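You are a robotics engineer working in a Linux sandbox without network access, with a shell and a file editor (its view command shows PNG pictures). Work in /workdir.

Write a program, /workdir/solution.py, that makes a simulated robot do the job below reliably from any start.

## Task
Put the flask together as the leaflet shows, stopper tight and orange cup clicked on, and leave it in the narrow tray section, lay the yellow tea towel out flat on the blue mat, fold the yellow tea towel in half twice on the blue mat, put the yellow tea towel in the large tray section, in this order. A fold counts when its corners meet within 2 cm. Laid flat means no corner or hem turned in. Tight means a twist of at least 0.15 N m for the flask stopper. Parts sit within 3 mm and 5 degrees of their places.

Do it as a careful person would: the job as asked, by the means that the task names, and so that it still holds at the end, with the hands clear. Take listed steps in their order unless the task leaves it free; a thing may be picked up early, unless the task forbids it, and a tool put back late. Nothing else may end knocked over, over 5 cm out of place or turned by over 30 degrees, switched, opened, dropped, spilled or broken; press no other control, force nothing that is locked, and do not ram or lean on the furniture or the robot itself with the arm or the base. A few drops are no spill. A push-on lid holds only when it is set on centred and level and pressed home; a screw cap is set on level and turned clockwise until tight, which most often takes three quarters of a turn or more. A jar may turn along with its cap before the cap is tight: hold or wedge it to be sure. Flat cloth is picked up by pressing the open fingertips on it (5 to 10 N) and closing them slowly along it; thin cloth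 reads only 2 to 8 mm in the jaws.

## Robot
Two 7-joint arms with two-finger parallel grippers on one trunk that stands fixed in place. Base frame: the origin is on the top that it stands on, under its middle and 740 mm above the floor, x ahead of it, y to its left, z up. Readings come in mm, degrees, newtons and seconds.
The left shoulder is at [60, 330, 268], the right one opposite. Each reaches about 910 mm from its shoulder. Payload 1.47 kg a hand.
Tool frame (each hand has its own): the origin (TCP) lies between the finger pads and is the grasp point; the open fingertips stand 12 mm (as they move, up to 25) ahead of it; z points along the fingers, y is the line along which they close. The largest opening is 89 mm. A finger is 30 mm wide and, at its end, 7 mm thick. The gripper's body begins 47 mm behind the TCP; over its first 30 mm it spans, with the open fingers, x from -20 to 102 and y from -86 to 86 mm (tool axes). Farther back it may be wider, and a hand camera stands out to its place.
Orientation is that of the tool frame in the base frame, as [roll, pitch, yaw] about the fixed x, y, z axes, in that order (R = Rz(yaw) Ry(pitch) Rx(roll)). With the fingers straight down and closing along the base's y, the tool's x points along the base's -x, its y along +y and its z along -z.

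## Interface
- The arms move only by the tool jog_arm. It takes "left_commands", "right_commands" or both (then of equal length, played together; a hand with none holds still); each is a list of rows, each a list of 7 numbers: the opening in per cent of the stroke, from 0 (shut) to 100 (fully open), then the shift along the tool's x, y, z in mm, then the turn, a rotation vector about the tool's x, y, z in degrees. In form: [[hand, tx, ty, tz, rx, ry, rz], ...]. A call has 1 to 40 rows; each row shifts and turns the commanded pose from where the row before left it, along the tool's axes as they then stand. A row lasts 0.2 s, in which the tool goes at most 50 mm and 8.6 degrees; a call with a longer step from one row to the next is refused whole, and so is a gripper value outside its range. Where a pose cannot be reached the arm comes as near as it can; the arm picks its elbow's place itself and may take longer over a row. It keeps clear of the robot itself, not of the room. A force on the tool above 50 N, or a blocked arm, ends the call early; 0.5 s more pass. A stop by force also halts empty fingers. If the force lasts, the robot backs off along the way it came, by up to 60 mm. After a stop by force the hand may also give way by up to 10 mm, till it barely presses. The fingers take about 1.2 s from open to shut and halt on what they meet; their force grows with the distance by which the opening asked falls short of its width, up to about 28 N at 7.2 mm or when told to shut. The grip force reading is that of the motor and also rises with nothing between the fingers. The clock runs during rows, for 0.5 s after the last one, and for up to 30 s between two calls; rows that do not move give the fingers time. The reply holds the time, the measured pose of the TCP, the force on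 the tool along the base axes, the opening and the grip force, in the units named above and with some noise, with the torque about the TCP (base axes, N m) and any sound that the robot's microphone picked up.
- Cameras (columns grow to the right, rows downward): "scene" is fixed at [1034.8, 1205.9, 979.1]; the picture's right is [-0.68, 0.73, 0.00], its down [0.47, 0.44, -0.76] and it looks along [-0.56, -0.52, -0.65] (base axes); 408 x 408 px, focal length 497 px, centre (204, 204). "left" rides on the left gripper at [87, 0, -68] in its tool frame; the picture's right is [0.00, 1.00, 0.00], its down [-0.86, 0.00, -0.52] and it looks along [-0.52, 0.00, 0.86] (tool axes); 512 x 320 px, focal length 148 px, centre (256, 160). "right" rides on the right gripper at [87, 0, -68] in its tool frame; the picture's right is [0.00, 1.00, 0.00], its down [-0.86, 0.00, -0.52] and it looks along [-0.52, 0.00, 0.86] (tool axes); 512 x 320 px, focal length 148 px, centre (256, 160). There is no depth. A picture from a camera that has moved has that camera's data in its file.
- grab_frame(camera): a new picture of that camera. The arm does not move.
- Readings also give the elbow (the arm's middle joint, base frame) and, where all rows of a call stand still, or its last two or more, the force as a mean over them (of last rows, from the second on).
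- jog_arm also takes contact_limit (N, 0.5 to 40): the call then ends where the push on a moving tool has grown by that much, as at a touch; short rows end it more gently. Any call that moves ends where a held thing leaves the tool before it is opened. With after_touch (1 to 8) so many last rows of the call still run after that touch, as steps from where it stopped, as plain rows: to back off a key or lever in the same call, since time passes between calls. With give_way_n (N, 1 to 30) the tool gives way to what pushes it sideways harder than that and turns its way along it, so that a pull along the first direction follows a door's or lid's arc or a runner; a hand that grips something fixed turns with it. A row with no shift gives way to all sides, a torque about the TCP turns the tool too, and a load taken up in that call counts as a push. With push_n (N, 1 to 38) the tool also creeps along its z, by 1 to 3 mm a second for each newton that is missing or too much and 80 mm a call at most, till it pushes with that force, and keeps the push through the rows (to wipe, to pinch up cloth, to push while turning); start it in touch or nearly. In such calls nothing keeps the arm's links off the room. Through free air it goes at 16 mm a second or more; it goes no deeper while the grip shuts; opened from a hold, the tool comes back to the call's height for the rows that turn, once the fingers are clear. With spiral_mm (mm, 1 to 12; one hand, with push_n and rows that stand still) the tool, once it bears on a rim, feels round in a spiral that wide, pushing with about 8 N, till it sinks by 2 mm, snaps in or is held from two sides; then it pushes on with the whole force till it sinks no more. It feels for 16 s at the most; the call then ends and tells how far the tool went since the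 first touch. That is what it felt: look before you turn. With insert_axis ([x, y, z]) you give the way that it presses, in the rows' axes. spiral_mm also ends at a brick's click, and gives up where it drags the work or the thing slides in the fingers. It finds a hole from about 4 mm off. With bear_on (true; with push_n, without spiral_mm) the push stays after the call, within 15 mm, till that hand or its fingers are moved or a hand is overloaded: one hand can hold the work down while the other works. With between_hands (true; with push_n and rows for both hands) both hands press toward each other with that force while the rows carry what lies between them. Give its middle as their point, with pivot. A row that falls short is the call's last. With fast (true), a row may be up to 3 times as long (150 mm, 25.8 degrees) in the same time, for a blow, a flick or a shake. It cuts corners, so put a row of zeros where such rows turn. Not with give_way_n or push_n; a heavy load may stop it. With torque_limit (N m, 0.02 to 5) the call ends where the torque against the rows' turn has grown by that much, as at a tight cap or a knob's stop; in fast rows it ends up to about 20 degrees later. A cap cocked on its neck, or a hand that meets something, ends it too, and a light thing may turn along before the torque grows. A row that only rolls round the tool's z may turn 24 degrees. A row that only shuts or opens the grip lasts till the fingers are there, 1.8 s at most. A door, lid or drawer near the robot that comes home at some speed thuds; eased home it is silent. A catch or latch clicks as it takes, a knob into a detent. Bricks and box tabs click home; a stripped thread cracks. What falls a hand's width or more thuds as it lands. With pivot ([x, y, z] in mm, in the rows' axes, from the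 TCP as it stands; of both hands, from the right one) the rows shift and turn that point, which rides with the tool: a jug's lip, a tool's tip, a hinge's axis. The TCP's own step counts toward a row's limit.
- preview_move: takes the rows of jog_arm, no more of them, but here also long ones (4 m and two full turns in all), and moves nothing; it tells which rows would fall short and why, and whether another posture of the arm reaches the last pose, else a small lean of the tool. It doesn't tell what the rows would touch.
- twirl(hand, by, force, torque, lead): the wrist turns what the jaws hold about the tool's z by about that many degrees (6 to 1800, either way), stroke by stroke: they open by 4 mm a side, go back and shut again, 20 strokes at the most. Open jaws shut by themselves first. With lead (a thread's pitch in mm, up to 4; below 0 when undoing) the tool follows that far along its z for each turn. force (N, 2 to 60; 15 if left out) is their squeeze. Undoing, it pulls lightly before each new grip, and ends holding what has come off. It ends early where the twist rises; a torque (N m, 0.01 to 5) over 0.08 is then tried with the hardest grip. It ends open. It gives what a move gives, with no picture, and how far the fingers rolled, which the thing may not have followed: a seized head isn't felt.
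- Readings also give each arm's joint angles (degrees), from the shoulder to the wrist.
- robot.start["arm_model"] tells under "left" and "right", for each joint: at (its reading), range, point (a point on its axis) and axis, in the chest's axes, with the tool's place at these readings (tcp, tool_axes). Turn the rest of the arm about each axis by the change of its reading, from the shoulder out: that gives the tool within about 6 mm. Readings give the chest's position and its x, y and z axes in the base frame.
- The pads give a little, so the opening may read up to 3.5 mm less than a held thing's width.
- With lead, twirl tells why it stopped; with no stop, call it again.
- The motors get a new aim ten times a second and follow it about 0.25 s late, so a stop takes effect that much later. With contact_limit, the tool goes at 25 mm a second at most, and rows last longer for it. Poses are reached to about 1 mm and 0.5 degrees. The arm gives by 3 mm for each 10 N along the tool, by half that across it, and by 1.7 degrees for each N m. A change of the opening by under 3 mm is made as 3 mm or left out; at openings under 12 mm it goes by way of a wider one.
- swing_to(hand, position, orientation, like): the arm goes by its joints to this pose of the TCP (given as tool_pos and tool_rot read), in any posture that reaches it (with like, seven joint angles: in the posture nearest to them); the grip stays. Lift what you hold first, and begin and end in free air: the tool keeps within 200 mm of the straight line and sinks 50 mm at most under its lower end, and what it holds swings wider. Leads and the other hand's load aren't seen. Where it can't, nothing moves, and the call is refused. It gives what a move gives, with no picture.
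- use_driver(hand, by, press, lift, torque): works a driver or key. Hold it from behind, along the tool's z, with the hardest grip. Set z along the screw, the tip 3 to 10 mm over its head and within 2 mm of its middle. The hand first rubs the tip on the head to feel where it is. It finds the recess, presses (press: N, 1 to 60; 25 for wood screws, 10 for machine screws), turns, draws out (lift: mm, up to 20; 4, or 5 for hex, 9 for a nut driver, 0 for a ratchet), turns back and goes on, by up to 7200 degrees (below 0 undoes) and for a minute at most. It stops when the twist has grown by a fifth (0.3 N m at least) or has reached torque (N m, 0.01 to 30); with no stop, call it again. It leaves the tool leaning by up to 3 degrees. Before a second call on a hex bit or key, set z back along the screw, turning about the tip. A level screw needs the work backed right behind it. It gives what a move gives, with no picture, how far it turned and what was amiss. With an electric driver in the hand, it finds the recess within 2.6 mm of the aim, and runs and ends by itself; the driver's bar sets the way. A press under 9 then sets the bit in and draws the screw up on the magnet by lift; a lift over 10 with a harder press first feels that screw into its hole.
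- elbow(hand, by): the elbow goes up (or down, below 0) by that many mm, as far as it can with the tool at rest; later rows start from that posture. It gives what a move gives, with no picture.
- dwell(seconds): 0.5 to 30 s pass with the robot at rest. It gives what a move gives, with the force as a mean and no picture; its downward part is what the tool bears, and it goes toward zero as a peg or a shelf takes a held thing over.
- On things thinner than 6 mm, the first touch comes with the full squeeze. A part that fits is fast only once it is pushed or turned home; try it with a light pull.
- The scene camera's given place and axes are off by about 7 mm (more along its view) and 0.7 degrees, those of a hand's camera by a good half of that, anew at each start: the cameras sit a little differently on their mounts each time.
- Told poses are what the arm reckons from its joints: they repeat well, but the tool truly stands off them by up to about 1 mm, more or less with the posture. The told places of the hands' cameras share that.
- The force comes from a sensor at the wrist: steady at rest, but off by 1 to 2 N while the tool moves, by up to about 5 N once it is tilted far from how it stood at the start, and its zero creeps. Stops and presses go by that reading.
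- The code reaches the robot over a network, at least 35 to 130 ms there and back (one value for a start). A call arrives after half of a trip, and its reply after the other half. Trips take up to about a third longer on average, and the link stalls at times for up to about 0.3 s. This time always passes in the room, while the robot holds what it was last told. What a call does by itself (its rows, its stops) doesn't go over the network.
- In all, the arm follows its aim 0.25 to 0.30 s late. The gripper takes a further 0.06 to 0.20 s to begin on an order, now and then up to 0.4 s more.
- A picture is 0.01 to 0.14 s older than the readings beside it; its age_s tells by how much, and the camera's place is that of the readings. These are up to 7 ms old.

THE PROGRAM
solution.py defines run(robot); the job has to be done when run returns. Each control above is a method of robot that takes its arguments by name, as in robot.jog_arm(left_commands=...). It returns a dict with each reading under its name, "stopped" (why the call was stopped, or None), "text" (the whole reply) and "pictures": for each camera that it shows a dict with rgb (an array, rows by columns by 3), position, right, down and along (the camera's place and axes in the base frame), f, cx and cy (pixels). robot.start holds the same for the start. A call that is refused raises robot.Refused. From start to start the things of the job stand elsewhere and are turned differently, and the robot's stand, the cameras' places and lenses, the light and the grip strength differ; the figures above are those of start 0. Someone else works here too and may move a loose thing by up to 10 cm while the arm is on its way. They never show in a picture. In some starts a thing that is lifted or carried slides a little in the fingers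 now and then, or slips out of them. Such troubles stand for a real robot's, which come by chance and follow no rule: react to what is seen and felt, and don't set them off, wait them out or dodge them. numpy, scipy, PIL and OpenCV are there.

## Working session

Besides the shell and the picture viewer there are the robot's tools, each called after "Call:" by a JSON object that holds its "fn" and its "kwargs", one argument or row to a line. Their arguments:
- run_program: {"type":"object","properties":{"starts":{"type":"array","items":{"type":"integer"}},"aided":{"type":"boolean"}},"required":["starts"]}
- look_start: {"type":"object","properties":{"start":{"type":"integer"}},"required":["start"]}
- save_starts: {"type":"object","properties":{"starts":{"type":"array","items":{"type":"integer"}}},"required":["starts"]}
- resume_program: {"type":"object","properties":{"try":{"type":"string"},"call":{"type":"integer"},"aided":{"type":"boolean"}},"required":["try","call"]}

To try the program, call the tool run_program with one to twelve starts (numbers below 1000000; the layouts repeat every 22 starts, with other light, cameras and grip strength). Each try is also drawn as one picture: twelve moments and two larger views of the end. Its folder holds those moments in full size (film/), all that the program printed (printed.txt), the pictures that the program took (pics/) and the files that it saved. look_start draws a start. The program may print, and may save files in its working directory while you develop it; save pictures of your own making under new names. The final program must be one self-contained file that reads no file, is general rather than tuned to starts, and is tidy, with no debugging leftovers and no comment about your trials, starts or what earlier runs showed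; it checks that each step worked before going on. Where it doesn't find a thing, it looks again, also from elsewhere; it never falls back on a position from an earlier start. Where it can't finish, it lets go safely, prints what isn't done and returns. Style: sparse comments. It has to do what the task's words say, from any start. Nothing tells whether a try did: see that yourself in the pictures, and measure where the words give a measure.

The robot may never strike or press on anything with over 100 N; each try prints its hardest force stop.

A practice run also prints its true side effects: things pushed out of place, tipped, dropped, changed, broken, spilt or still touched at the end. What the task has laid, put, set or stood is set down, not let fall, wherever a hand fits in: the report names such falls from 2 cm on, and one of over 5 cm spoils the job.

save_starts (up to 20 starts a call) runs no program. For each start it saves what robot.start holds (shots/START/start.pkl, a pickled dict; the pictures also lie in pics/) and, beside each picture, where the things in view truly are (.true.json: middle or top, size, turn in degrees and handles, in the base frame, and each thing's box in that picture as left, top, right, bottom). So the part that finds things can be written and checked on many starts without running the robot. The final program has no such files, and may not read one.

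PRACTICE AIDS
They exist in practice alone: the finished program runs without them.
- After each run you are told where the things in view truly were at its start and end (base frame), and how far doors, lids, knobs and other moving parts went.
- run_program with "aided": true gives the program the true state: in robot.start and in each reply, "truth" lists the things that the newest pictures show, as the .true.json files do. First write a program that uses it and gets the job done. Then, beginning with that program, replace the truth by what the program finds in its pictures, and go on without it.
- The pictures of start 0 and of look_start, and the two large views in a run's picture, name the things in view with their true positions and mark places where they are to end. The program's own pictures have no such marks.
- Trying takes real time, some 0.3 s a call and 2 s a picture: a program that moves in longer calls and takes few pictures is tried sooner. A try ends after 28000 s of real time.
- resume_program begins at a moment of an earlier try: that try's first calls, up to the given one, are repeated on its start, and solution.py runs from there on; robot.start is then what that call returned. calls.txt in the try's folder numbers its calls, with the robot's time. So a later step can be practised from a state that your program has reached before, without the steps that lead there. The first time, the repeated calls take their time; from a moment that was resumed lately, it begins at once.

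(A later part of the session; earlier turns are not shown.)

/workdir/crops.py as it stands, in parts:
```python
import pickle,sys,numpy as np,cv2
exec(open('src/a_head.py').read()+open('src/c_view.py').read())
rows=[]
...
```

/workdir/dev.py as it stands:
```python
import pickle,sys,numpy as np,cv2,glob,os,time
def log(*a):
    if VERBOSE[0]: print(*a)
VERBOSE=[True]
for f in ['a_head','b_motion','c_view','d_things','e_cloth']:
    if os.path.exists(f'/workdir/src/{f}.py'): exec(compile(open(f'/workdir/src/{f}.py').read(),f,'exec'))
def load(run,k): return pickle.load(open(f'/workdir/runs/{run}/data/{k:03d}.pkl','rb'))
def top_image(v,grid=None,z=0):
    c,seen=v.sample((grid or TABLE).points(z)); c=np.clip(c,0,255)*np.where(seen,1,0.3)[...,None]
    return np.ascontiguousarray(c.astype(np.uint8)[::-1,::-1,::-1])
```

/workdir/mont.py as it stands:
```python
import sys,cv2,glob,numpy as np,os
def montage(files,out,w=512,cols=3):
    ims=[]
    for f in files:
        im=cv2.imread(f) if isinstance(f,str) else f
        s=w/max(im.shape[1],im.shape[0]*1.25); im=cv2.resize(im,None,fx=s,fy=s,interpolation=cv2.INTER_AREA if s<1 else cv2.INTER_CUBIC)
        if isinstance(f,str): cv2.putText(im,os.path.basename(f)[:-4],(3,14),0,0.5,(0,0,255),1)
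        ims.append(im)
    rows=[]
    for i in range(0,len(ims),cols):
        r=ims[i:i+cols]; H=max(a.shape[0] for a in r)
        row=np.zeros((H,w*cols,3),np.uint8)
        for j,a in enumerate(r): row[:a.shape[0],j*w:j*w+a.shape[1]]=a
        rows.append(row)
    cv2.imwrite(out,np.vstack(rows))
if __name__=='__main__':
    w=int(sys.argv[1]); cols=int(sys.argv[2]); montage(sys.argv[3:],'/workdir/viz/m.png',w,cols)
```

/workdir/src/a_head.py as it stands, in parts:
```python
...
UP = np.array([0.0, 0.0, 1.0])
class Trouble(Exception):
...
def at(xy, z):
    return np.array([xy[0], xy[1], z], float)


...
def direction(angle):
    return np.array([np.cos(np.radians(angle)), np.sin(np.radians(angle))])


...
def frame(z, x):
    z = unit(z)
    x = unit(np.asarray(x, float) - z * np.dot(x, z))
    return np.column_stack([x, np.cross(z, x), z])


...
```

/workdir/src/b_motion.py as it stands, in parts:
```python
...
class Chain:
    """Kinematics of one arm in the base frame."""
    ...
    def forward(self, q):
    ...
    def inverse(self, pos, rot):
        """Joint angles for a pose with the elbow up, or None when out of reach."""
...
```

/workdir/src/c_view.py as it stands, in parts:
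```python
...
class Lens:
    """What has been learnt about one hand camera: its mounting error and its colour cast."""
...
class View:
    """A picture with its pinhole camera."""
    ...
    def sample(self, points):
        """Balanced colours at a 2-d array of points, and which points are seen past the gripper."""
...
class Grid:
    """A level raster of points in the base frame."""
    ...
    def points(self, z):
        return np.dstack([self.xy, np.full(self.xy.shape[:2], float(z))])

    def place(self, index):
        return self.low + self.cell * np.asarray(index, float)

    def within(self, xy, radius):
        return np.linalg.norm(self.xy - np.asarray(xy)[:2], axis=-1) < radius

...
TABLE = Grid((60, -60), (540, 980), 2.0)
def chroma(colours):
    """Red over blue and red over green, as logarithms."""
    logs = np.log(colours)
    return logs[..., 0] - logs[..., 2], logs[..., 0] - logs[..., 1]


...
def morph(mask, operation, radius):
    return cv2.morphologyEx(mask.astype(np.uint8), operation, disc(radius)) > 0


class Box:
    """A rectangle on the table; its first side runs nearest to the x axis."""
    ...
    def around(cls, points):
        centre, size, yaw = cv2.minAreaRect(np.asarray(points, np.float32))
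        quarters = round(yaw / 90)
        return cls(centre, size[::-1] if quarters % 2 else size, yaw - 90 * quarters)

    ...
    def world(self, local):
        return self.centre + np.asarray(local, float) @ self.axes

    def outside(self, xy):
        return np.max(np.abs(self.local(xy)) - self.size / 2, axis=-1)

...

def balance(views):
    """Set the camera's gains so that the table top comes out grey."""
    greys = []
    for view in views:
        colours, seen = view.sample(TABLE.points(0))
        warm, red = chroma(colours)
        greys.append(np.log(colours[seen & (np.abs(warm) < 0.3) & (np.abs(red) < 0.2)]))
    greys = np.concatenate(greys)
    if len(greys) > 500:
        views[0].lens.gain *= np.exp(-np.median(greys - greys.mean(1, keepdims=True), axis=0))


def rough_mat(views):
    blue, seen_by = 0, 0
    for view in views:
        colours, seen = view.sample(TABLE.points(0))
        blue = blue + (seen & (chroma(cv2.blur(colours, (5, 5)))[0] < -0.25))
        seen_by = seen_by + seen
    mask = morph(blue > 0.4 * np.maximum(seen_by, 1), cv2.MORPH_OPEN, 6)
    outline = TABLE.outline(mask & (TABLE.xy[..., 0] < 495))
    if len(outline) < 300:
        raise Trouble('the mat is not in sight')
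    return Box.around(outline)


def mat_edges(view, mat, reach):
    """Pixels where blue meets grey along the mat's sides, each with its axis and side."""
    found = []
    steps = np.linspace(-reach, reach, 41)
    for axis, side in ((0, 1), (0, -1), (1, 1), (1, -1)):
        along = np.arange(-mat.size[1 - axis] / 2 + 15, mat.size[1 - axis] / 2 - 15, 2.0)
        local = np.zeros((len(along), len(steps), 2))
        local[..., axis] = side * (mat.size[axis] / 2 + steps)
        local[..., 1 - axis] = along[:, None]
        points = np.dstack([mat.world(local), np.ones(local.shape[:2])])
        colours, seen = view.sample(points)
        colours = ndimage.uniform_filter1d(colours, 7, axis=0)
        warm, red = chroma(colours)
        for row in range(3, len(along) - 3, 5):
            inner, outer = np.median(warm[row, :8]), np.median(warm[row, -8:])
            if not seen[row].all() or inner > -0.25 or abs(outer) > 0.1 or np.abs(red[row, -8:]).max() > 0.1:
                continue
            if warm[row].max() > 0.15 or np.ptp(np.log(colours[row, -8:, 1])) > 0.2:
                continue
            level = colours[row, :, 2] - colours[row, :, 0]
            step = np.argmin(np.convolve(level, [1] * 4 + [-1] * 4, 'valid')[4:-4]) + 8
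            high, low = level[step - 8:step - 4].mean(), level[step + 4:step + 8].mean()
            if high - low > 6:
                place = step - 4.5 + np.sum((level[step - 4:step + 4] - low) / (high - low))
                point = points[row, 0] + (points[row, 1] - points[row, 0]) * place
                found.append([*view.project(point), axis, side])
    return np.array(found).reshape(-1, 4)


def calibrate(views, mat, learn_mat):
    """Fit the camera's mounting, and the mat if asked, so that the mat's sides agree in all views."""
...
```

```bash
cd /workdir && python3 - <<'E'
s=open('src/c_view.py').read()
a=s.index('def balance'); b=s.index('def rough_mat')
s=s[:a]+'''def balance(views):
    """Set the camera's gains so that the commonest near-grey, the table top, comes out grey."""
    tints = []
    for view in views:
        colours, seen = view.sample(TABLE.points(0))
        tints.append(np.dstack(chroma(cv2.blur(colours, (5, 5))))[seen])
    counts, warm, red = np.histogram2d(*np.concatenate(tints).T, bins=60, range=[(-0.3, 0.3)] * 2)
    i, j = np.unravel_index(np.argmax(ndimage.gaussian_filter(counts, 1.5)), counts.shape)
    gain = np.array([0, red[j] + 0.005, warm[i] + 0.005])
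    views[0].lens.gain *= np.exp(gain - gain.mean())


'''+s[b:]
open('src/c_view.py','w').write(s)
E
cat > t_cal.py <<'E'
from dev import *
from mont import montage
ims=[]
VERBOSE[0]=False
for s in range(12):
    run=f'009_start{s}'
    L=Lens(); vs=[View(load(run,k)['picture'],L) for k in (1,3,5,7,9)]
    balance(vs)
    R=Lens(); rs=[View(load(run,k)['picture'],R) for k in (2,4,6)]
    balance(rs)
    if s in (1,5,7): ims+=[top_image(vs[3]),top_image(rs[1])]
    try: m=rough_mat(vs)
    except Trouble: print(s,'no',L.gain); continue
    m2=calibrate(vs,m,True); calibrate(rs,m2,False)
    print(s,L.gain.round(2),R.gain.round(2),m.centre.round(),m.size.round(),'|',m2.centre.round(1),m2.size.round(1),round(m2.yaw,2),L.mount.round(1),R.mount.round(1),[len(mat_edges(v,m2,10)) for v in vs+rs])
montage(ims,'viz/m.png',520,2)
E
python3 t_cal.py
```

```text
0 [1.01 0.99 1.  ] [1.02 1.   0.99] [268. 340.] [400. 536.] | [267.  326.6] [408.7 518.9] -0.0 [ 2.8 -0.1 -3.5  0.1 -0.   0.4] [ 3.2  3.2  4.3 -0.2  0.1  0.4] [48, 66, 55, 104, 27, 60, 64, 36]
1 [0.98 0.99 1.03] [0.96 1.   1.04] [268. 278.] [404. 516.] | [268.  277.7] [408.1 518.1] 0.02 [ 1.1 -4.1 -2.9  0.3  0.   0.1] [-0.6  5.4 -2.8 -0.  -0.1 -0. ] [54, 57, 55, 112, 29, 74, 69, 42]
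2 [1.03 0.99 0.99] [1.02 0.99 1.  ] [266. 327.] [399. 513.] | [267.3 326. ] [410.5 520.8] -0.03 [-4.3  1.6 -8.2 -0.2 -0.3  0.1] [-1.4 -9.3 -9.2  1.2 -0.3 -0.6] [61, 68, 64, 110, 30, 65, 65, 36]
3 [0.99 1.   1.01] [1.02 0.98 1.  ] [266. 331.] [412. 514.] | [268.  327.3] [408.8 518.5] -0.01 [-2.6  4.1  2.5 -0.4 -0.6 -0.2] [ 2.5 -3.1  0.7 -0.2 -0.4  0.5] [55, 62, 61, 108, 24, 64, 63, 36]
4 [1.   0.98 1.02] [0.98 0.99 1.03] [266. 325.] [400. 514.] | [266.8 326. ] [409.1 519.3] -0.02 [-1.4  0.1 -5.3 -0.7 -0.   0.2] [ 1.1 -2.2  2.1  0.4 -0.3  1. ] [56, 76, 62, 109, 30, 60, 62, 36]
5 [1.   1.02 0.99] [1.03 1.01 0.97] [265. 332.] [406. 512.] | [266.4 326.8] [408.8 518.9] -0.06 [ 3.4  2.9 -0.6 -0.5 -0.2 -0.2] [ 1.6  0.5 -3.3 -0.1  0.3 -0.4] [46, 61, 48, 92, 25, 58, 61, 36]
6 [1.02 1.   0.98] [1.04 1.   0.97] [270. 329.] [409. 513.] | [266.9 326.6] [409.6 518.6] -0.01 [ 1.9  4.  -0.1  0.1  0.1 -0.4] [ 3.   0.3  2.5 -0.2  0.6  0. ] [59, 62, 58, 106, 25, 60, 61, 36]
7 [0.92 1.01 1.08] [0.91 1.   1.1 ] [265. 275.] [410. 526.] | [269.1 277. ] [406.7 516.8] 0.02 [-1.5  3.2 -2.4 -0.4  0.5  0.4] [-0.1  1.4  8.2 -0.7 -0.1 -0.3] [50, 59, 55, 111, 29, 55, 60, 38]
8 [1.01 0.99 1.01] [0.98 0.99 1.03] [265. 342.] [410. 540.] | [268.4 326.8] [409.9 520. ] 0.09 [ 3.1 -1.5  1.7 -0.3 -0.2 -0.2] [-2.1  1.5 -3.9  0.8 -1.  -1.2] [60, 73, 65, 108, 28, 65, 63, 38]
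9 [1.03 1.01 0.96] [1.03 1.01 0.96] [269. 326.] [403. 515.] | [265.8 327.3] [410.3 519.7] -0.04 [-0.3  3.  -2.5  0.1  0.2 -0.2] [-0.3  2.8 -0.3 -0.8 -0.5 -0. ] [55, 66, 62, 111, 27, 61, 61, 35]
10 [0.97 1.01 1.03] [0.99 1.01 1.01] [271. 277.] [410. 518.] | [267.2 277.3] [407.6 517.7] -0.17 [ 0.9  2.5  2.6  0.2  0.1 -0.1] [ 0.2 -5.9  4.5 -0.1  0.1 -0.3] [39, 64, 53, 112, 33, 56, 64, 40]
11 [1.   1.01 1.  ] [1.02 1.01 0.98] [380. 328.] [184. 520.] | [372.1 327.5] [198.6 519.7] 0.06 [ 2.1 -0.4  4.1 -0.  -0.1  0. ] [ 2.4 -1.5  6.9 -0.1 -0.1 -0.3] [24, 49, 28, 76, 25, 37, 55, 30]
```

View /workdir/viz/m.png

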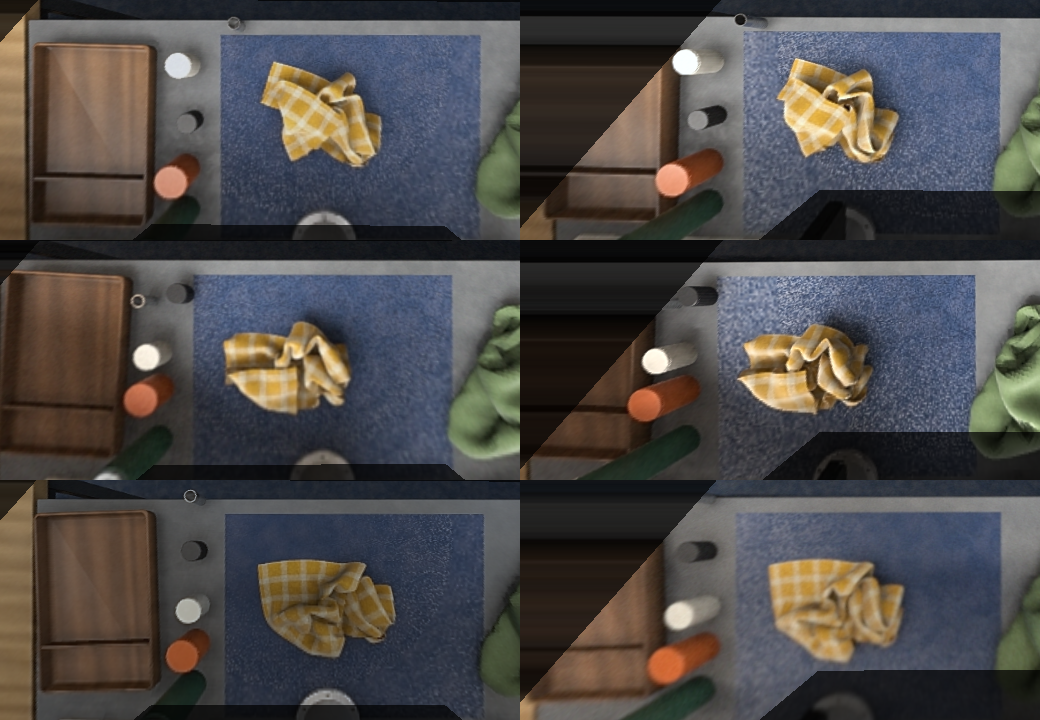

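```bash
cd /workdir && python3 - <<'E'
s=open('src/c_view.py').read()
a=s.index('def rough_mat'); b=s.index('def mat_edges')
s=s[:a]+'''def vote(views, test, z=0, grid=TABLE):
    """For each cell, the share of the views seeing it whose colour there passes a test."""
    passed, seen_by = 0, 0
    for view in views:
        colours, seen = view.sample(grid.points(z))
        passed = passed + (seen & test(*chroma(cv2.blur(colours, (3, 3)))))
        seen_by = seen_by + seen
    return passed / np.maximum(seen_by, 1)


def is_blue(warm, red):
    return warm < -0.2


def is_yellow(warm, red):
    return (warm > 0.55) & (red < 0.42 * warm) & (red > 0)


def rough_mat(views):
    on_table = TABLE.xy[..., 0] < 495
    mask = morph(vote(views, is_blue) > 0.4, cv2.MORPH_CLOSE, 3)
    mask = morph(mask & on_table, cv2.MORPH_OPEN, 12)
    if mask.sum() * TABLE.cell ** 2 < 60000:
        raise Trouble('the mat is not in sight')
    return Box.around(TABLE.xy[mask])


'''+s[b:]
open('src/c_view.py','w').write(s)
E
cat > src/d_things.py <<'E'


# ---------------------------------------------------------------- flask parts and tray

class Part:
    """An upright round part: its width, its height, the radius of its top circle, and a test of its colour."""

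    def __init__(self, name, width, height, rim, tinted):
        self.name, self.width, self.height, self.rim, self.tinted = name, width, height, rim, tinted


def is_grey(warm, red):
    return (np.abs(warm) < 0.35) & (np.abs(red) < 0.2)


def is_green(warm, red):
    return (red < -0.2) & (warm > red)


def is_orange(warm, red):
    return (red > 0.3) & (red > 0.5 * warm)


BODY = Part('flask body', 58, 136, 14.5, is_green)
STRAINER = Part('strainer', 22, 42, 10.0, is_grey)
STOPPER = Part('stopper', 39, 31, 18.5, is_grey)
WHITE_CUP = Part('white cup', 47, 40, 22.0, is_grey)
ORANGE_CUP = Part('orange cup', 58, 52, 27.5, is_orange)


def roundness(view, grid, z, radius, width):
    """How well the edges seen at height z run along a circle about each cell (-1 to 1), and where it is seen."""
    colours, seen = view.sample(grid.points(z))
    logs = cv2.GaussianBlur(np.log(colours), (0, 0), 0.7 * width / grid.cell)
    dx, dy = np.gradient(logs, grid.cell, axis=(0, 1))
    weight = seen / ((dx * dx + dy * dy).sum(2) + (0.06 / width) ** 2)
    steps = np.arange(-int((radius + 3 * width) / grid.cell), int((radius + 3 * width) / grid.cell) + 1) * grid.cell
    x, y = np.meshgrid(steps, steps, indexing='ij')
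    ring = np.exp(-0.5 * ((np.hypot(x, y) - radius) / width) ** 2)
    ring /= ring.sum()
    angle = 2 * np.arctan2(y, x)
    score = (cv2.filter2D((dx * dx - dy * dy).sum(2) * weight, -1, ring * np.cos(angle))
             + cv2.filter2D(2 * (dx * dy).sum(2) * weight, -1, ring * np.sin(angle)))
    return score, cv2.filter2D(seen.astype(float), -1, ring)


def peak(grid, score):
    i, j = np.unravel_index(np.argmax(score), score.shape)
    near = score[max(i - 1, 0):i + 2, max(j - 1, 0):j + 2]
    shift = np.zeros(2)
    if near.shape == (3, 3):
        for axis, (a, b, c) in enumerate((near[:, 1], near[1, :])):
            shift[axis] = 0.5 * (a - c) / min(a - 2 * b + c, -1e-9)
    return grid.place((i, j) + shift), float(score[i, j])


def part_map(views, part, grid=TABLE):
    scores, seen = zip(*[roundness(view, grid, part.height, part.rim, 1.6) for view in views])
    score = sum(scores) / np.maximum(sum(seen), 1.5)
    tint = vote(views, part.tinted, 0.3 * part.height if part is BODY else part.height, grid)
    tint = ndimage.uniform_filter(tint, int(1.3 * part.rim / grid.cell))
    return score * np.clip(tint / 0.5, 0.2, 1)
E
cat > t_parts.py <<'E'
from dev import *
VERBOSE[0]=False
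NAMES={'flask body':BODY,'tea strainer':STRAINER,'flask stopper':STOPPER,'white cup':WHITE_CUP,'orange cup':ORANGE_CUP}
def setup(run):
    L=Lens(); vs=[View(load(run,k)['picture'],L) for k in (1,3,5,7,9)]
    balance(vs); m=calibrate(vs,rough_mat(vs),True); return L,vs,m
if __name__=='__main__':
  for s in range(12):
    run=f'009_start{s}'; L,vs,m=setup(run); T=load(run,14)['truth']; o=f'{s} {m.size.round()}'
    for i,(n,p) in enumerate(NAMES.items()):
        sc=part_map(vs[:4],p); t=np.array(T[n]['centre'][:2]); near=TABLE.within(t,15)
        xy,v=peak(TABLE,np.where(near,sc,0)); xy2,v2=peak(TABLE,np.where(near,0,sc))
        k={'tea strainer':10,'flask stopper':11,'white cup':12,'orange cup':13,'flask body':14}[n]
        g=Grid(t-50,t+50,0.5); xy3,v3=peak(g,roundness(View(load(run,k)['picture'],L),g,p.height,p.rim,0.9)[0])
        o+=' | %4.1f %4.1f %.2f/%.2f c %4.1f %4.1f %.2f'%(*(xy-t),v,v2,*(xy3-t),v3)
    print(o)
E
python3 t_parts.py
```

```text
0 [409. 519.] | -1.1  1.9 0.62/0.30 c -0.0  2.5 0.45 |  0.8  0.1 0.51/0.43 c  1.1 -0.1 0.53 | -1.0 -1.3 0.56/0.33 c -0.8 -0.7 0.43 | -0.5 -0.3 0.68/0.31 c  1.0  0.3 0.45 | -0.4 -0.2 0.17/0.21 c  0.5  0.2 0.50
1 [408. 518.] | -0.1 -0.5 0.79/0.27 c 11.4 -0.3 0.43 |  1.7 -0.0 0.64/0.48 c 23.3 -17.4 0.38 |  0.1  0.9 0.54/0.36 c -0.3  0.4 0.41 |  0.6  0.7 0.80/0.31 c  1.5  0.3 0.43 |  0.6  0.6 0.91/0.31 c  1.0  0.0 0.46
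2 [411. 521.] | -1.0  1.2 0.73/0.25 c 49.5 49.5 0.49 |  1.7  0.3 0.68/0.32 c  1.0  0.5 0.58 |  0.3 -0.2 0.59/0.39 c  0.5 -0.1 0.45 |  0.2  0.1 0.87/0.36 c  1.4  0.6 0.52 | -3.0 -0.5 0.54/0.23 c  1.6  0.3 0.50
3 [409. 519.] | -0.4 -0.0 0.69/0.26 c  1.5  0.3 0.50 |  0.9 -0.7 0.68/0.32 c  2.0 -0.3 0.70 |  0.7 -0.2 0.75/0.35 c  1.5 -0.1 0.41 |  1.0  0.5 0.73/0.41 c  2.1  0.5 0.49 |  0.7  0.8 0.86/0.19 c  1.8  0.4 0.51
4 [409. 519.] | -0.8 -0.8 0.63/0.27 c  0.6 -1.2 0.46 | -0.0 -1.5 0.65/0.37 c  1.0 -0.8 0.49 |  0.4 -0.9 0.62/0.39 c  0.3 -1.1 0.43 |  0.4 -1.3 0.88/0.33 c  1.4 -1.4 0.46 |  0.7 -1.5 0.87/0.24 c  1.2 -1.5 0.44
5 [409. 519.] | -1.6  1.2 0.76/0.22 c  0.0  0.3 0.55 |  0.1  0.6 0.54/0.42 c  0.9  0.2 0.60 | -1.0  0.9 0.58/0.43 c -1.0  0.7 0.48 | -0.7 -0.2 0.93/0.32 c  0.3  0.1 0.54 | -0.1 -0.1 0.89/0.29 c  0.0 -0.2 0.51
6 [409. 518.] | -2.9  1.5 0.70/0.31 c  1.7 -2.9 0.52 |  0.5 -0.5 0.71/0.39 c  1.1  0.6 0.80 | -0.4  0.4 0.52/0.35 c -0.2  0.2 0.52 | -0.6  0.5 0.73/0.37 c  1.1  0.3 0.51 |  0.9 -0.7 0.37/0.14 c  1.1 -0.6 0.56
7 [407. 517.] |  1.7 -0.5 0.54/0.27 c  0.3  0.2 0.51 |  1.7 -0.3 0.56/0.35 c  1.2 -1.5 0.58 |  0.7 -0.1 0.61/0.39 c  0.4 -0.8 0.46 |  1.7 -0.9 0.87/0.31 c  2.6 -1.7 0.49 |  2.0 -0.8 0.84/0.26 c  4.0 -0.6 0.47
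8 [410. 629.] | -1.2  0.5 0.62/0.23 c 45.7 48.5 0.49 |  0.5  0.8 0.67/0.33 c  0.9  0.7 0.40 |  1.2  0.6 0.56/0.35 c 14.8 -0.4 0.37 |  0.6 -0.4 0.73/0.30 c  3.4 -0.7 0.36 |  1.5  0.2 0.78/0.22 c  4.1  0.3 0.40
9 [410. 520.] | -0.8  0.1 0.58/0.23 c -0.2  0.4 0.52 |  0.1  0.3 0.75/0.34 c -0.1  1.1 0.69 | -0.3  0.2 0.62/0.40 c  0.0  0.2 0.43 | -0.7  0.0 0.89/0.35 c  0.2  0.5 0.54 | -0.3  0.5 0.86/0.37 c  1.0  0.5 0.47
10 [408. 518.] |  1.1 -0.3 0.55/0.26 c  2.1 -0.4 0.48 | -0.5 -0.5 0.67/0.40 c  1.6  0.0 0.59 |  1.5 -1.6 0.57/0.39 c  1.6 -1.2 0.44 |  1.3 -1.0 0.87/0.30 c  3.8 -1.1 0.54 |  2.1 -0.5 0.84/0.26 c  4.4 -0.6 0.49
11 [409. 519.] | -2.1  1.3 0.70/0.23 c  0.9  1.3 0.39 | -1.5  1.0 0.57/0.46 c  1.2  0.8 0.48 | -0.9  2.2 0.63/0.37 c -0.9  2.1 0.45 | -1.3  0.7 0.84/0.31 c  0.9  0.6 0.42 | -0.8  0.4 0.87/0.24 c  0.4  0.3 0.47
```

```bash
cd /workdir && python3 - <<'E'
s=open('src/c_view.py').read()
a=s.index('def rough_mat'); b=s.index('def mat_edges')
s=s[:a]+'''def rough_mat(views):
    mask = morph((vote(views, is_blue) > 0.4) | (vote(views, is_yellow) > 0.3), cv2.MORPH_CLOSE, 5)
    outline = TABLE.outline(morph(mask & (TABLE.xy[..., 0] < 490), cv2.MORPH_OPEN, 12))
    if len(outline) < 400:
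        raise Trouble('the mat is not in sight')
    return Box.around(outline)


'''+s[b:]
open('src/c_view.py','w').write(s)
s=open('src/d_things.py').read()
s=s.replace("return (red > 0.3) & (red > 0.5 * warm)","return (red > 0.15) & (red > 0.45 * warm)")
s+='''

TRAY_SIZE, TRAY_HEIGHT, TRAY_FLOOR = np.array([345.0, 220.0]), 28, 6
NARROW_AT, DIVIDER_AT, LARGE_AT = -127, -85, 42


def is_brown(warm, red):
    return (warm > 0.2) & (red > 0.1) & (red > 0.42 * warm)


def find_tray(views):
    """The tray, turned so that its first axis runs from the narrow section to the large one."""
    brown = np.minimum(vote(views, is_brown, 0), vote(views, is_brown, TRAY_HEIGHT))
    outline = TABLE.outline(morph(brown > 0.7, cv2.MORPH_OPEN, 20))
    if len(outline) < 300:
        raise Trouble('the tray is not in sight')
    rough = Box.around(outline)
    yaw = rough.yaw + (0 if rough.size[0] > rough.size[1] else 90)
    slopes = []
    for view in views:
        colours, seen = view.sample(TABLE.points(TRAY_HEIGHT))
        logs = cv2.GaussianBlur(np.log(colours), (0, 0), 0.7)
        slopes.append(np.hypot(*np.gradient(logs, axis=(0, 1))).sum(2).clip(0, 0.5) * seen)
    edges = cv2.GaussianBlur(sum(slopes), (0, 0), 1)
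    half, run = TRAY_SIZE / 2 - 3, np.linspace(-0.85, 0.85, 30)
    lines = [np.column_stack([np.full(30, x), run * half[1]]) for x in (-half[0], DIVIDER_AT, half[0])]
    lines += [np.column_stack([run * half[0], np.full(30, y)]) for y in (-half[1], half[1])]

    def misfit(pose):
        cells = (Box(pose[:2], TRAY_SIZE, pose[2]).world(np.concatenate(lines)) - TABLE.low) / TABLE.cell
        return -ndimage.map_coordinates(edges, cells.T, order=1).mean()

    starts = [np.r_[rough.centre + (x, y), yaw + a + flip] for flip in (0, 180)
              for x in range(-24, 25, 4) for y in range(-24, 25, 4) for a in (-4, -2, 0, 2, 4)]
    first = min(starts, key=misfit)
    simplex = first + np.vstack([np.zeros(3), np.diag([2, 2, 1])])
    pose = optimize.minimize(misfit, first, method='Nelder-Mead', options={'initial_simplex': simplex}).x
    return Box(pose[:2], TRAY_SIZE, pose[2])
'''
open('src/d_things.py','w').write(s)
E
cat > t_tray.py <<'E'
from t_parts import *
for s in range(12):
    run=f'009_start{s}'; L,vs,m=setup(run); T=load(run,14)['truth']; t0=time.time()
    tr=find_tray(vs[:4]); p=ORANGE_CUP
    sc=part_map(vs[:4],p); t=np.array(T['orange cup']['centre'][:2]); near=TABLE.within(t,15)
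    print(s,m.size.round(),m.centre.round(),(tr.world((NARROW_AT,0))-T['narrow tray section']['top'][:2]).round(1),(tr.world((LARGE_AT,0))-T['large tray section']['top'][:2]).round(1),round(tr.yaw-T['large tray section']['yaw']+90,1),round(time.time()-t0,1),round(sc[near].max(),2),round(sc[~near].max(),2))
E
python3 t_tray.py
```

```text
0 [407. 535.] [267. 335.] [ 5.2 -5.1] [ 5.2 -5.5] -0.1 0.4 0.47 0.26
1 [408. 518.] [268. 278.] [301.3  -8.9] [-36.7  -1.9] 180.0 0.4 0.91 0.3
2 [411. 521.] [267. 326.] [ 4.1 -2.6] [ 3.7 -3.2] 0.1 0.4 0.86 0.26
3 [409. 519.] [268. 327.] [ 3.8 -2.8] [ 4.4 -3.1] -0.2 0.4 0.86 0.26
4 [409. 519.] [267. 326.] [ 4.8 -3.7] [ 4.2 -4.5] -0.5 0.4 0.88 0.26
5 [409. 519.] [266. 327.] [ 2.5 -3.4] [ 3.2 -3.6] -0.5 0.4 0.89 0.29
6 [409. 518.] [267. 327.] [ 4.4 -3.6] [ 4.4 -3.8] -0.4 0.4 0.84 0.28
7 [406. 516.] [269. 277.] [ 5.5 -3.9] [ 5.4 -3.9] 0.0 0.4 0.84 0.27
8 [410. 629.] [268. 381.] [ 5. -2.] [ 5. -2.] 0.0 0.4 0.83 0.25
9 [410. 520.] [266. 327.] [ 3.7 -2. ] [ 3.6 -2.1] -0.6 0.4 0.86 0.37
10 [408. 518.] [267. 277.] [ 6. -3.] [ 5.9 -4.1] -0.7 0.4 0.84 0.26
11 [409. 519.] [267. 328.] [ 1.2 -2. ] [ 2.1 -2.7] -0.3 0.4 0.87 0.3
```

```bash
cd /workdir && cat > t_m.py <<'E'
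from t_parts import *
from mont import montage
ims=[]
for s in (0,8):
    run=f'009_start{s}'; L,vs,m=setup(run)
    v=np.dstack([vote(vs,is_blue),vote(vs,is_yellow),vote(vs,is_brown)])
    ims+=[top_image(vs[1]),np.ascontiguousarray((v*255).astype(np.uint8)[::-1,::-1])]
montage(ims,'viz/m.png',520,2)
E
python3 t_m.py
```

```text
(no output)
```

View /workdir/viz/m.png

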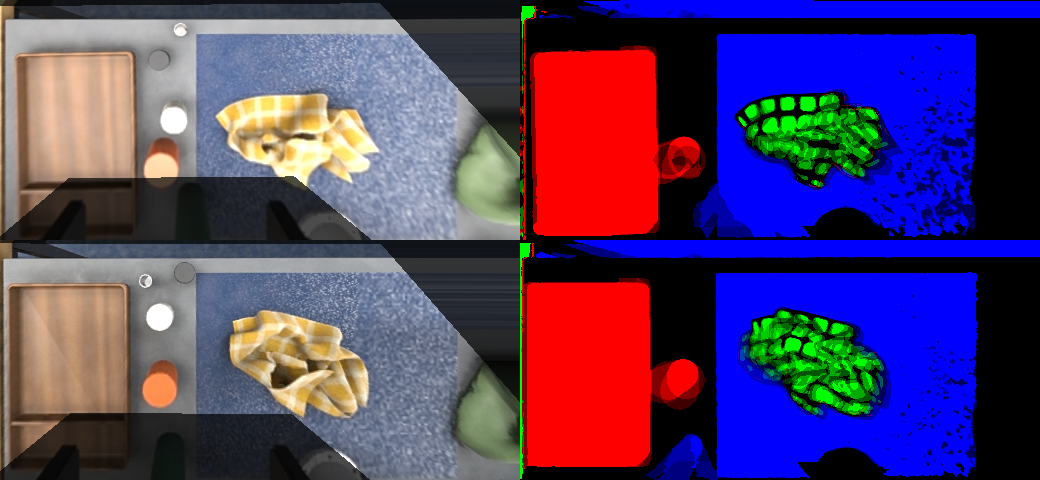

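```bash
cd /workdir && python3 - <<'E'
s=open('src/c_view.py').read()
s=s.replace("    return warm < -0.2\n","    return (warm < -0.15) & (warm < red - 0.08)\n")
s=s.replace("cv2.MORPH_OPEN, 12))\n    if len(outline) < 400","cv2.MORPH_OPEN, 20))\n    if len(outline) < 400")
open('src/c_view.py','w').write(s)
s=open('src/d_things.py').read()
a=s.index('def find_tray')
s=s[:a]+'''def find_tray(views):
    """The tray, turned so that its first axis runs from the narrow section to the large one."""
    brown = np.minimum(vote(views, is_brown, 0), vote(views, is_brown, TRAY_HEIGHT))
    outline = TABLE.outline(morph(brown > 0.8, cv2.MORPH_OPEN, 25))
    if len(outline) < 300:
        raise Trouble('the tray is not in sight')
    rough = Box.around(outline)

    def misfit(pose):
        box = Box(pose[:2], pose[3:], pose[2])
        return box.outside(outline[np.min(box.size / 2 - np.abs(box.local(outline))[:, ::-1][:, ::-1], 1) > -99])

    first = np.r_[rough.centre, rough.yaw + (0 if rough.size[0] > rough.size[1] else 90), TRAY_SIZE]
    pose = optimize.least_squares(misfit, first, loss='cauchy').x
    if np.abs(pose[3:] - TRAY_SIZE).max() > 15:
        raise Trouble('the tray is partly hidden')
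    trays = [Box(pose[:2], TRAY_SIZE, pose[2] + flip) for flip in (0, 180)]
    log('tray', pose.round(1), [divider_contrast(views, tray) for tray in trays])
    return max(trays, key=lambda tray: divider_contrast(views, tray))


def divider_contrast(views, tray):
    local = Grid((DIVIDER_AT - 20, -80), (DIVIDER_AT + 20, 80), 2.0)
    points = np.dstack([tray.world(local.xy), local.points(TRAY_HEIGHT)[..., 2]])
    spreads = [np.ptp(np.log(colours).mean((1, 2))) for colours, seen in (view.sample(points) for view in views)
               if seen.all()]
    return float(np.mean(spreads)) if spreads else 0.0
'''
s=s.replace('''        box = Box(pose[:2], pose[3:], pose[2])
        return box.outside(outline[np.min(box.size / 2 - np.abs(box.local(outline))[:, ::-1][:, ::-1], 1) > -99])
''','''        return Box(pose[:2], pose[3:], pose[2]).outside(outline)
''')
open('src/d_things.py','w').write(s)
E
sed -i 's/t0=time.time()/t0=time.time(); VERBOSE[0]=True/; s/p=ORANGE_CUP/p=ORANGE_CUP; VERBOSE[0]=False/' t_tray.py; python3 t_tray.py
```

```text
tray [263.  813.9   1.1 345.  211.6] [1.18737908908677, 0.009937092591521868]
0 [409. 519.] [267. 327.] [0.1 0.6] [0.  0.7] 0.1 0.3 0.46 0.25Traceback (most recent call last):
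  File "/workdir/t_tray.py", line 4, in <module>
    tr=find_tray(vs[:4]); p=ORANGE_CUP; VERBOSE[0]=False
  File "d_things", line 87, in find_tray
dev.Trouble: the tray is partly hidden
```

```bash
cd /workdir && sed -i 's/> 15:/> 25:/' src/d_things.py && python3 t_tray.py; sed -i 's/for s in (0,8)/for s in (1,7)/' t_m.py; python3 t_m.py
```

```text
tray [263.  813.9   1.1 345.  211.6] [1.18737908908677, 0.009937092591521868]
0 [409. 519.] [267. 327.] [0.1 0.6] [0.  0.7] 0.1 0.3 0.46 0.25Traceback (most recent call last):
  File "/workdir/t_tray.py", line 4, in <module>
    tr=find_tray(vs[:4]); p=ORANGE_CUP; VERBOSE[0]=False
  File "d_things", line 87, in find_tray
dev.Trouble: the tray is partly hidden
```

View /workdir/viz/m.png

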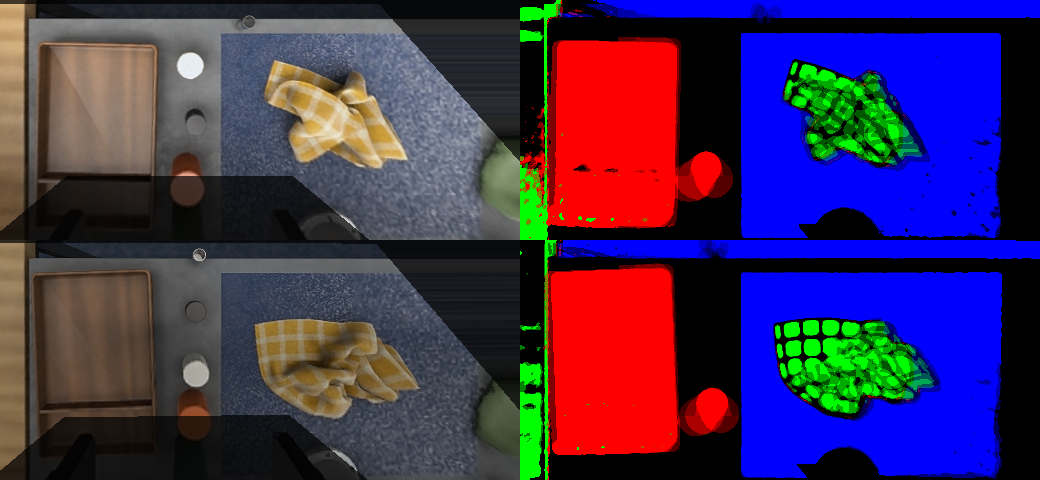

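```bash
cd /workdir && sed -i 's/outline = TABLE.outline(morph(brown > 0.8, cv2.MORPH_OPEN, 25))/outline = TABLE.outline(morph(morph(brown > 0.7, cv2.MORPH_CLOSE, 3), cv2.MORPH_OPEN, 25))/' src/d_things.py && python3 t_tray.py | paste - - | cut -c1-200
```

```text
tray [263.1 813.3   1.2 345.  212.8] [1.1735078957780218, 0.009689474363428374]	0 [409. 519.] [267. 327.] [ 0.1 -0.4] [0.  0.2] 0.2 0.3 0.46 0.25
tray [280.5 774.9  -0.9 344.5 213.3] [1.6178417520486823, 0.03218829664453349]	1 [408. 518.] [268. 278.] [ 0.5 -0.2] [0.5 1.2] 0.1 0.3 0.91 0.3
tray [257.7 815.9  -3.7 342.6 212.9] [1.1790513747366131, 0.0468510416515171]	2 [410. 521.] [267. 326.] [0.9 1.2] [0.6 1.2] 0.3 0.3 0.86 0.26
tray [289.9 824.1  -4.1 344.7 213.1] [1.3840982283398464, 0.017063385750099247]	3 [409. 519.] [268. 327.] [1.2 2.2] [1.8 2.1] -0.1 0.3 0.86 0.26
tray [274.1 827.7   5.  344.3 213.8] [1.2416825837153302, 0.022011163410988743]	4 [409. 519.] [267. 326.] [ 0.6 -0.4] [-0.   0.3] -0.0 0.3 0.88 0.26
tray [299.4 825.3  -2.3 348.4 222.5] [0.9815476392240616, 0.20636812204176502]	5 [409. 519.] [266. 327.] [-1.5  1.3] [-0.7  4.6] 0.7 0.3 0.89 0.29
tray [2.874e+02 8.149e+02 7.000e-01 3.461e+02 2.125e+02] [0.8336971675641536, 0.05402001420911473]	6 [409. 518.] [267. 327.] [0.4 1.2] [0.3 1.4] -0.3 0.3 0.84 0.28
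tray [302.6 777.9   2.2 341.5 214.7] [1.4896279759422102, 0.057305407141519105]	7 [406. 516.] [269. 277.] [ 1.7 -1.1] [ 1.6 -0.5] 0.2 0.3 0.84 0.27
tray [280.  827.    0.  343.6 213.9] [0.9949049764186793, 0.04215751163982917]	8 [410. 520.] [268. 327.] [2.  1.9] [2. 2.] 0.0 0.3 0.83 0.26
tray [274.9 822.4   2.7 346.2 214.4] [0.9216302495574982, 0.03665626306618286]	9 [410. 520.] [266. 327.] [-1.   1.3] [-1.1  2.4] -0.3 0.3 0.86 0.37
tray [267.2 750.8   1.3 341.1 213.2] [1.0968140485976043, 0.04313389508629584]	10 [408. 518.] [267. 277.] [ 2.2 -0.1] [ 2.2 -1.2] -0.7 0.3 0.84 0.26
tray [299.4 822.6  -0.9 345.9 213.5] [1.2740448698971125, 0.04366996330362127]	11 [409. 519.] [267. 328.] [-1.6  1.6] [-0.7  1.9] 0.1 0.3 0.87 0.3
```

```bash
cd /workdir && cat > t_k2.py <<'E'
from dev import *
s=pickle.load(open('shots/1/start.pkl','rb'))
C=Chain(s['arm_model']['right'],np.array(s['chest position']))
print(C.range)
np.set_printoptions(suppress=True,linewidth=200)
for W in ((440,200),(460,260)):
  for cam in (1,-1):
    for p,z in ((0,65),(25,85)) :
      if cam==1 and p: p,z=10,62
      if cam==-1 and not p: continue
      for h in (-30,0,30,56,90,120,140):
        zt=at(direction(h)*np.cos(np.radians(p)),-np.sin(np.radians(p)))
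        R=frame(zt,UP*cam); q=C.inverse(at(W,z),R)
        if q is None: print(W,cam,p,h,None); continue
        P=C.forward(q); pts,ax=P[2],P[3]
        print(W,cam,p,h,q.round(),'J4',pts[3].round(),'J6',pts[5].round(),'J7',pts[6].round())
E
python3 t_k2.py
```

```text
[[-175.  175.]
 [-116.  118.]
 [-175.  175.]
 [  -3.  181.]
 [-175.  175.]
 [ -95.  178.]
 [-175.  175.]]
(440, 200) 1 0 -30 [ 77.  82.   0.  45. -79. 104. 128.] J4 [126. -40. 257.] J6 [197. 272. 112.] J7 [310. 275.  65.]
(440, 200) 1 0 0 [  75.   56.    0.   94. -103.   83.  151.] J4 [131. -67. 389.] J6 [193. 163. 131.] J7 [290. 200.  65.]
(440, 200) 1 0 30 [  66.   45.    0.  116. -142.   75.  168.] J4 [ 159. -106.  438.] J6 [234.  63. 139.] J7 [310. 125.  65.]
(440, 200) 1 0 56 [ 53.  70.   0. 105.  -3. -84.   0.] J4 [235. -95. 322.] J6 [302.  -5. -11.] J7 [356.  76.  65.]
(440, 200) 1 0 90 [  38.   48.    0.  109.  126.   76. -162.] J4 [ 258. -173.  425.] J6 [417. -47. 137.] J7 [440.  50.  65.]
(440, 200) 1 0 120 [  32.   63.    0.   81.   92.   89. -144.] J4 [ 300. -178.  356.] J6 [524. -36. 126.] J7 [515.  70.  65.]
(440, 200) 1 0 140 [  32.   84.    0.   41.   79.  105. -127.] J4 [ 313. -175.  244.] J6 [590.  -5. 110.] J7 [555. 104.  65.]
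(440, 200) 1 10 -30 [ 76.  74.   0.  54. -72.  96. 130.] J4 [131. -43. 300.] J6 [208. 267. 153.] J7 [312. 274.  88.]
(440, 200) 1 10 0 [ 73.  51.   0.  97. -99.  73. 147.] J4 [135. -81. 413.] J6 [208. 159. 168.] J7 [292. 200.  88.]
(440, 200) 1 10 30 [  64.   40.    0.  115. -140.   61.  165.] J4 [ 159. -123.  458.] J6 [251.  67. 177.] J7 [312. 126.  88.]
(440, 200) 1 10 56 [ 53.  61.   0. 112.  -3. -74.   0.] J4 [ 229. -104.  362.] J6 [297. -13.  30.] J7 [357.  78.  88.]
(440, 200) 1 10 90 [  40.   43.    0.  110.  123.   64. -158.] J4 [ 242. -175.  446.] J6 [411. -31. 174.] J7 [440.  52.  88.]
(440, 200) 1 10 120 [  34.   57.    0.   85.   87.   80. -141.] J4 [ 288. -178.  384.] J6 [515. -26. 163.] J7 [513.  72.  88.]
(440, 200) 1 10 140 [  33.   75.    0.   51.   72.   98. -129.] J4 [ 310. -170.  291.] J6 [582.   4. 152.] J7 [553. 105.  88.]
(440, 200) -1 25 -30 [ 73.  61.   0.  65. -62.  86. -53.] J4 [140. -61. 367.] J6 [233. 250. 231.] J7 [322. 268. 148.]
(440, 200) -1 25 0 [ 69.  41.   0. 100. -89.  58. -44.] J4 [ 142. -113.  454.] J6 [239. 147. 239.] J7 [304. 200. 148.]
(440, 200) -1 25 30 [  60.   33.    0.  112. -131.   37.  -28.] J4 [ 160. -154.  487.] J6 [289.  71. 250.] J7 [322. 132. 148.]
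(440, 200) -1 25 56 None
(440, 200) -1 25 90 [ 45.  35.   0. 110. 113.  44.  36.] J4 [ 209. -182.  479.] J6 [395.   2. 245.] J7 [440.  64. 148.]
(440, 200) -1 25 120 [37. 47.  0. 90. 77. 67. 48.] J4 [ 259. -180.  430.] J6 [492.  -3. 236.] J7 [508.  82. 148.]
(440, 200) -1 25 140 [35. 62.  0. 63. 61. 87. 53.] J4 [ 291. -167.  361.] J6 [557.  22. 231.] J7 [544. 113. 148.]
(460, 260) 1 0 -30 None
(460, 260) 1 0 0 [  74.   65.    0.   76. -102.   80.  142.] J4 [138. -53. 342.] J6 [213. 213. 125.] J7 [310. 260.  65.]
(460, 260) 1 0 30 [  66.   52.    0.  101. -141.   68.  163.] J4 [166. -89. 407.] J6 [257. 117. 138.] J7 [330. 185.  65.]
(460, 260) 1 0 56 [ 56.  74.   0.  89.  -0. -74.   0.] J4 [227. -85. 296.] J6 [322.  55. -11.] J7 [376. 136.  65.]
(460, 260) 1 0 90 [  43.   55.    0.   96.  129.   70. -157.] J4 [ 258. -147.  395.] J6 [431.  13. 135.] J7 [460. 110.  65.]
(460, 260) 1 0 120 [  36.   72.    0.   63.   94.   86. -135.] J4 [ 298. -156.  308.] J6 [537.  19. 119.] J7 [535. 130.  65.]
(460, 260) 1 0 140 None
(460, 260) 1 10 -30 None
(460, 260) 1 10 0 [ 73.  60.   0.  78. -96.  71. 138.] J4 [143. -62. 367.] J6 [227. 209. 161.] J7 [312. 260.  88.]
(460, 260) 1 10 30 [  65.   48.    0.  100. -137.   55.  159.] J4 [ 169. -102.  425.] J6 [274. 120. 174.] J7 [332. 186.  88.]
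(460, 260) 1 10 56 [ 56.  66.   0.  98.  -0. -64.   0.] J4 [223. -91. 339.] J6 [317.  48.  30.] J7 [377. 138.  88.]
(460, 260) 1 10 90 [  44.   50.    0.   96.  124.   58. -153.] J4 [ 245. -149.  415.] J6 [425.  29. 171.] J7 [460. 112.  88.]
(460, 260) 1 10 120 [  37.   67.    0.   67.   88.   78. -133.] J4 [ 290. -154.  337.] J6 [529.  29. 156.] J7 [534. 132.  88.]
(460, 260) 1 10 140 None
(460, 260) -1 25 -30 None
(460, 260) -1 25 0 [ 70.  52.   0.  82. -84.  59. -53.] J4 [151. -84. 409.] J6 [256. 199. 231.] J7 [324. 260. 148.]
(460, 260) -1 25 30 [  61.   42.    0.   97. -124.   34.  -37.] J4 [ 174. -126.  452.] J6 [311. 121. 244.] J7 [342. 192. 148.]
(460, 260) -1 25 56 None
(460, 260) -1 25 90 [ 48.  43.   0.  96. 111.  40.  43.] J4 [ 219. -152.  446.] J6 [408.  60. 240.] J7 [460. 124. 148.]
(460, 260) -1 25 120 [40. 57.  0. 73. 76. 67. 56.] J4 [ 269. -153.  385.] J6 [508.  50. 228.] J7 [528. 142. 148.]
(460, 260) -1 25 140 None
```

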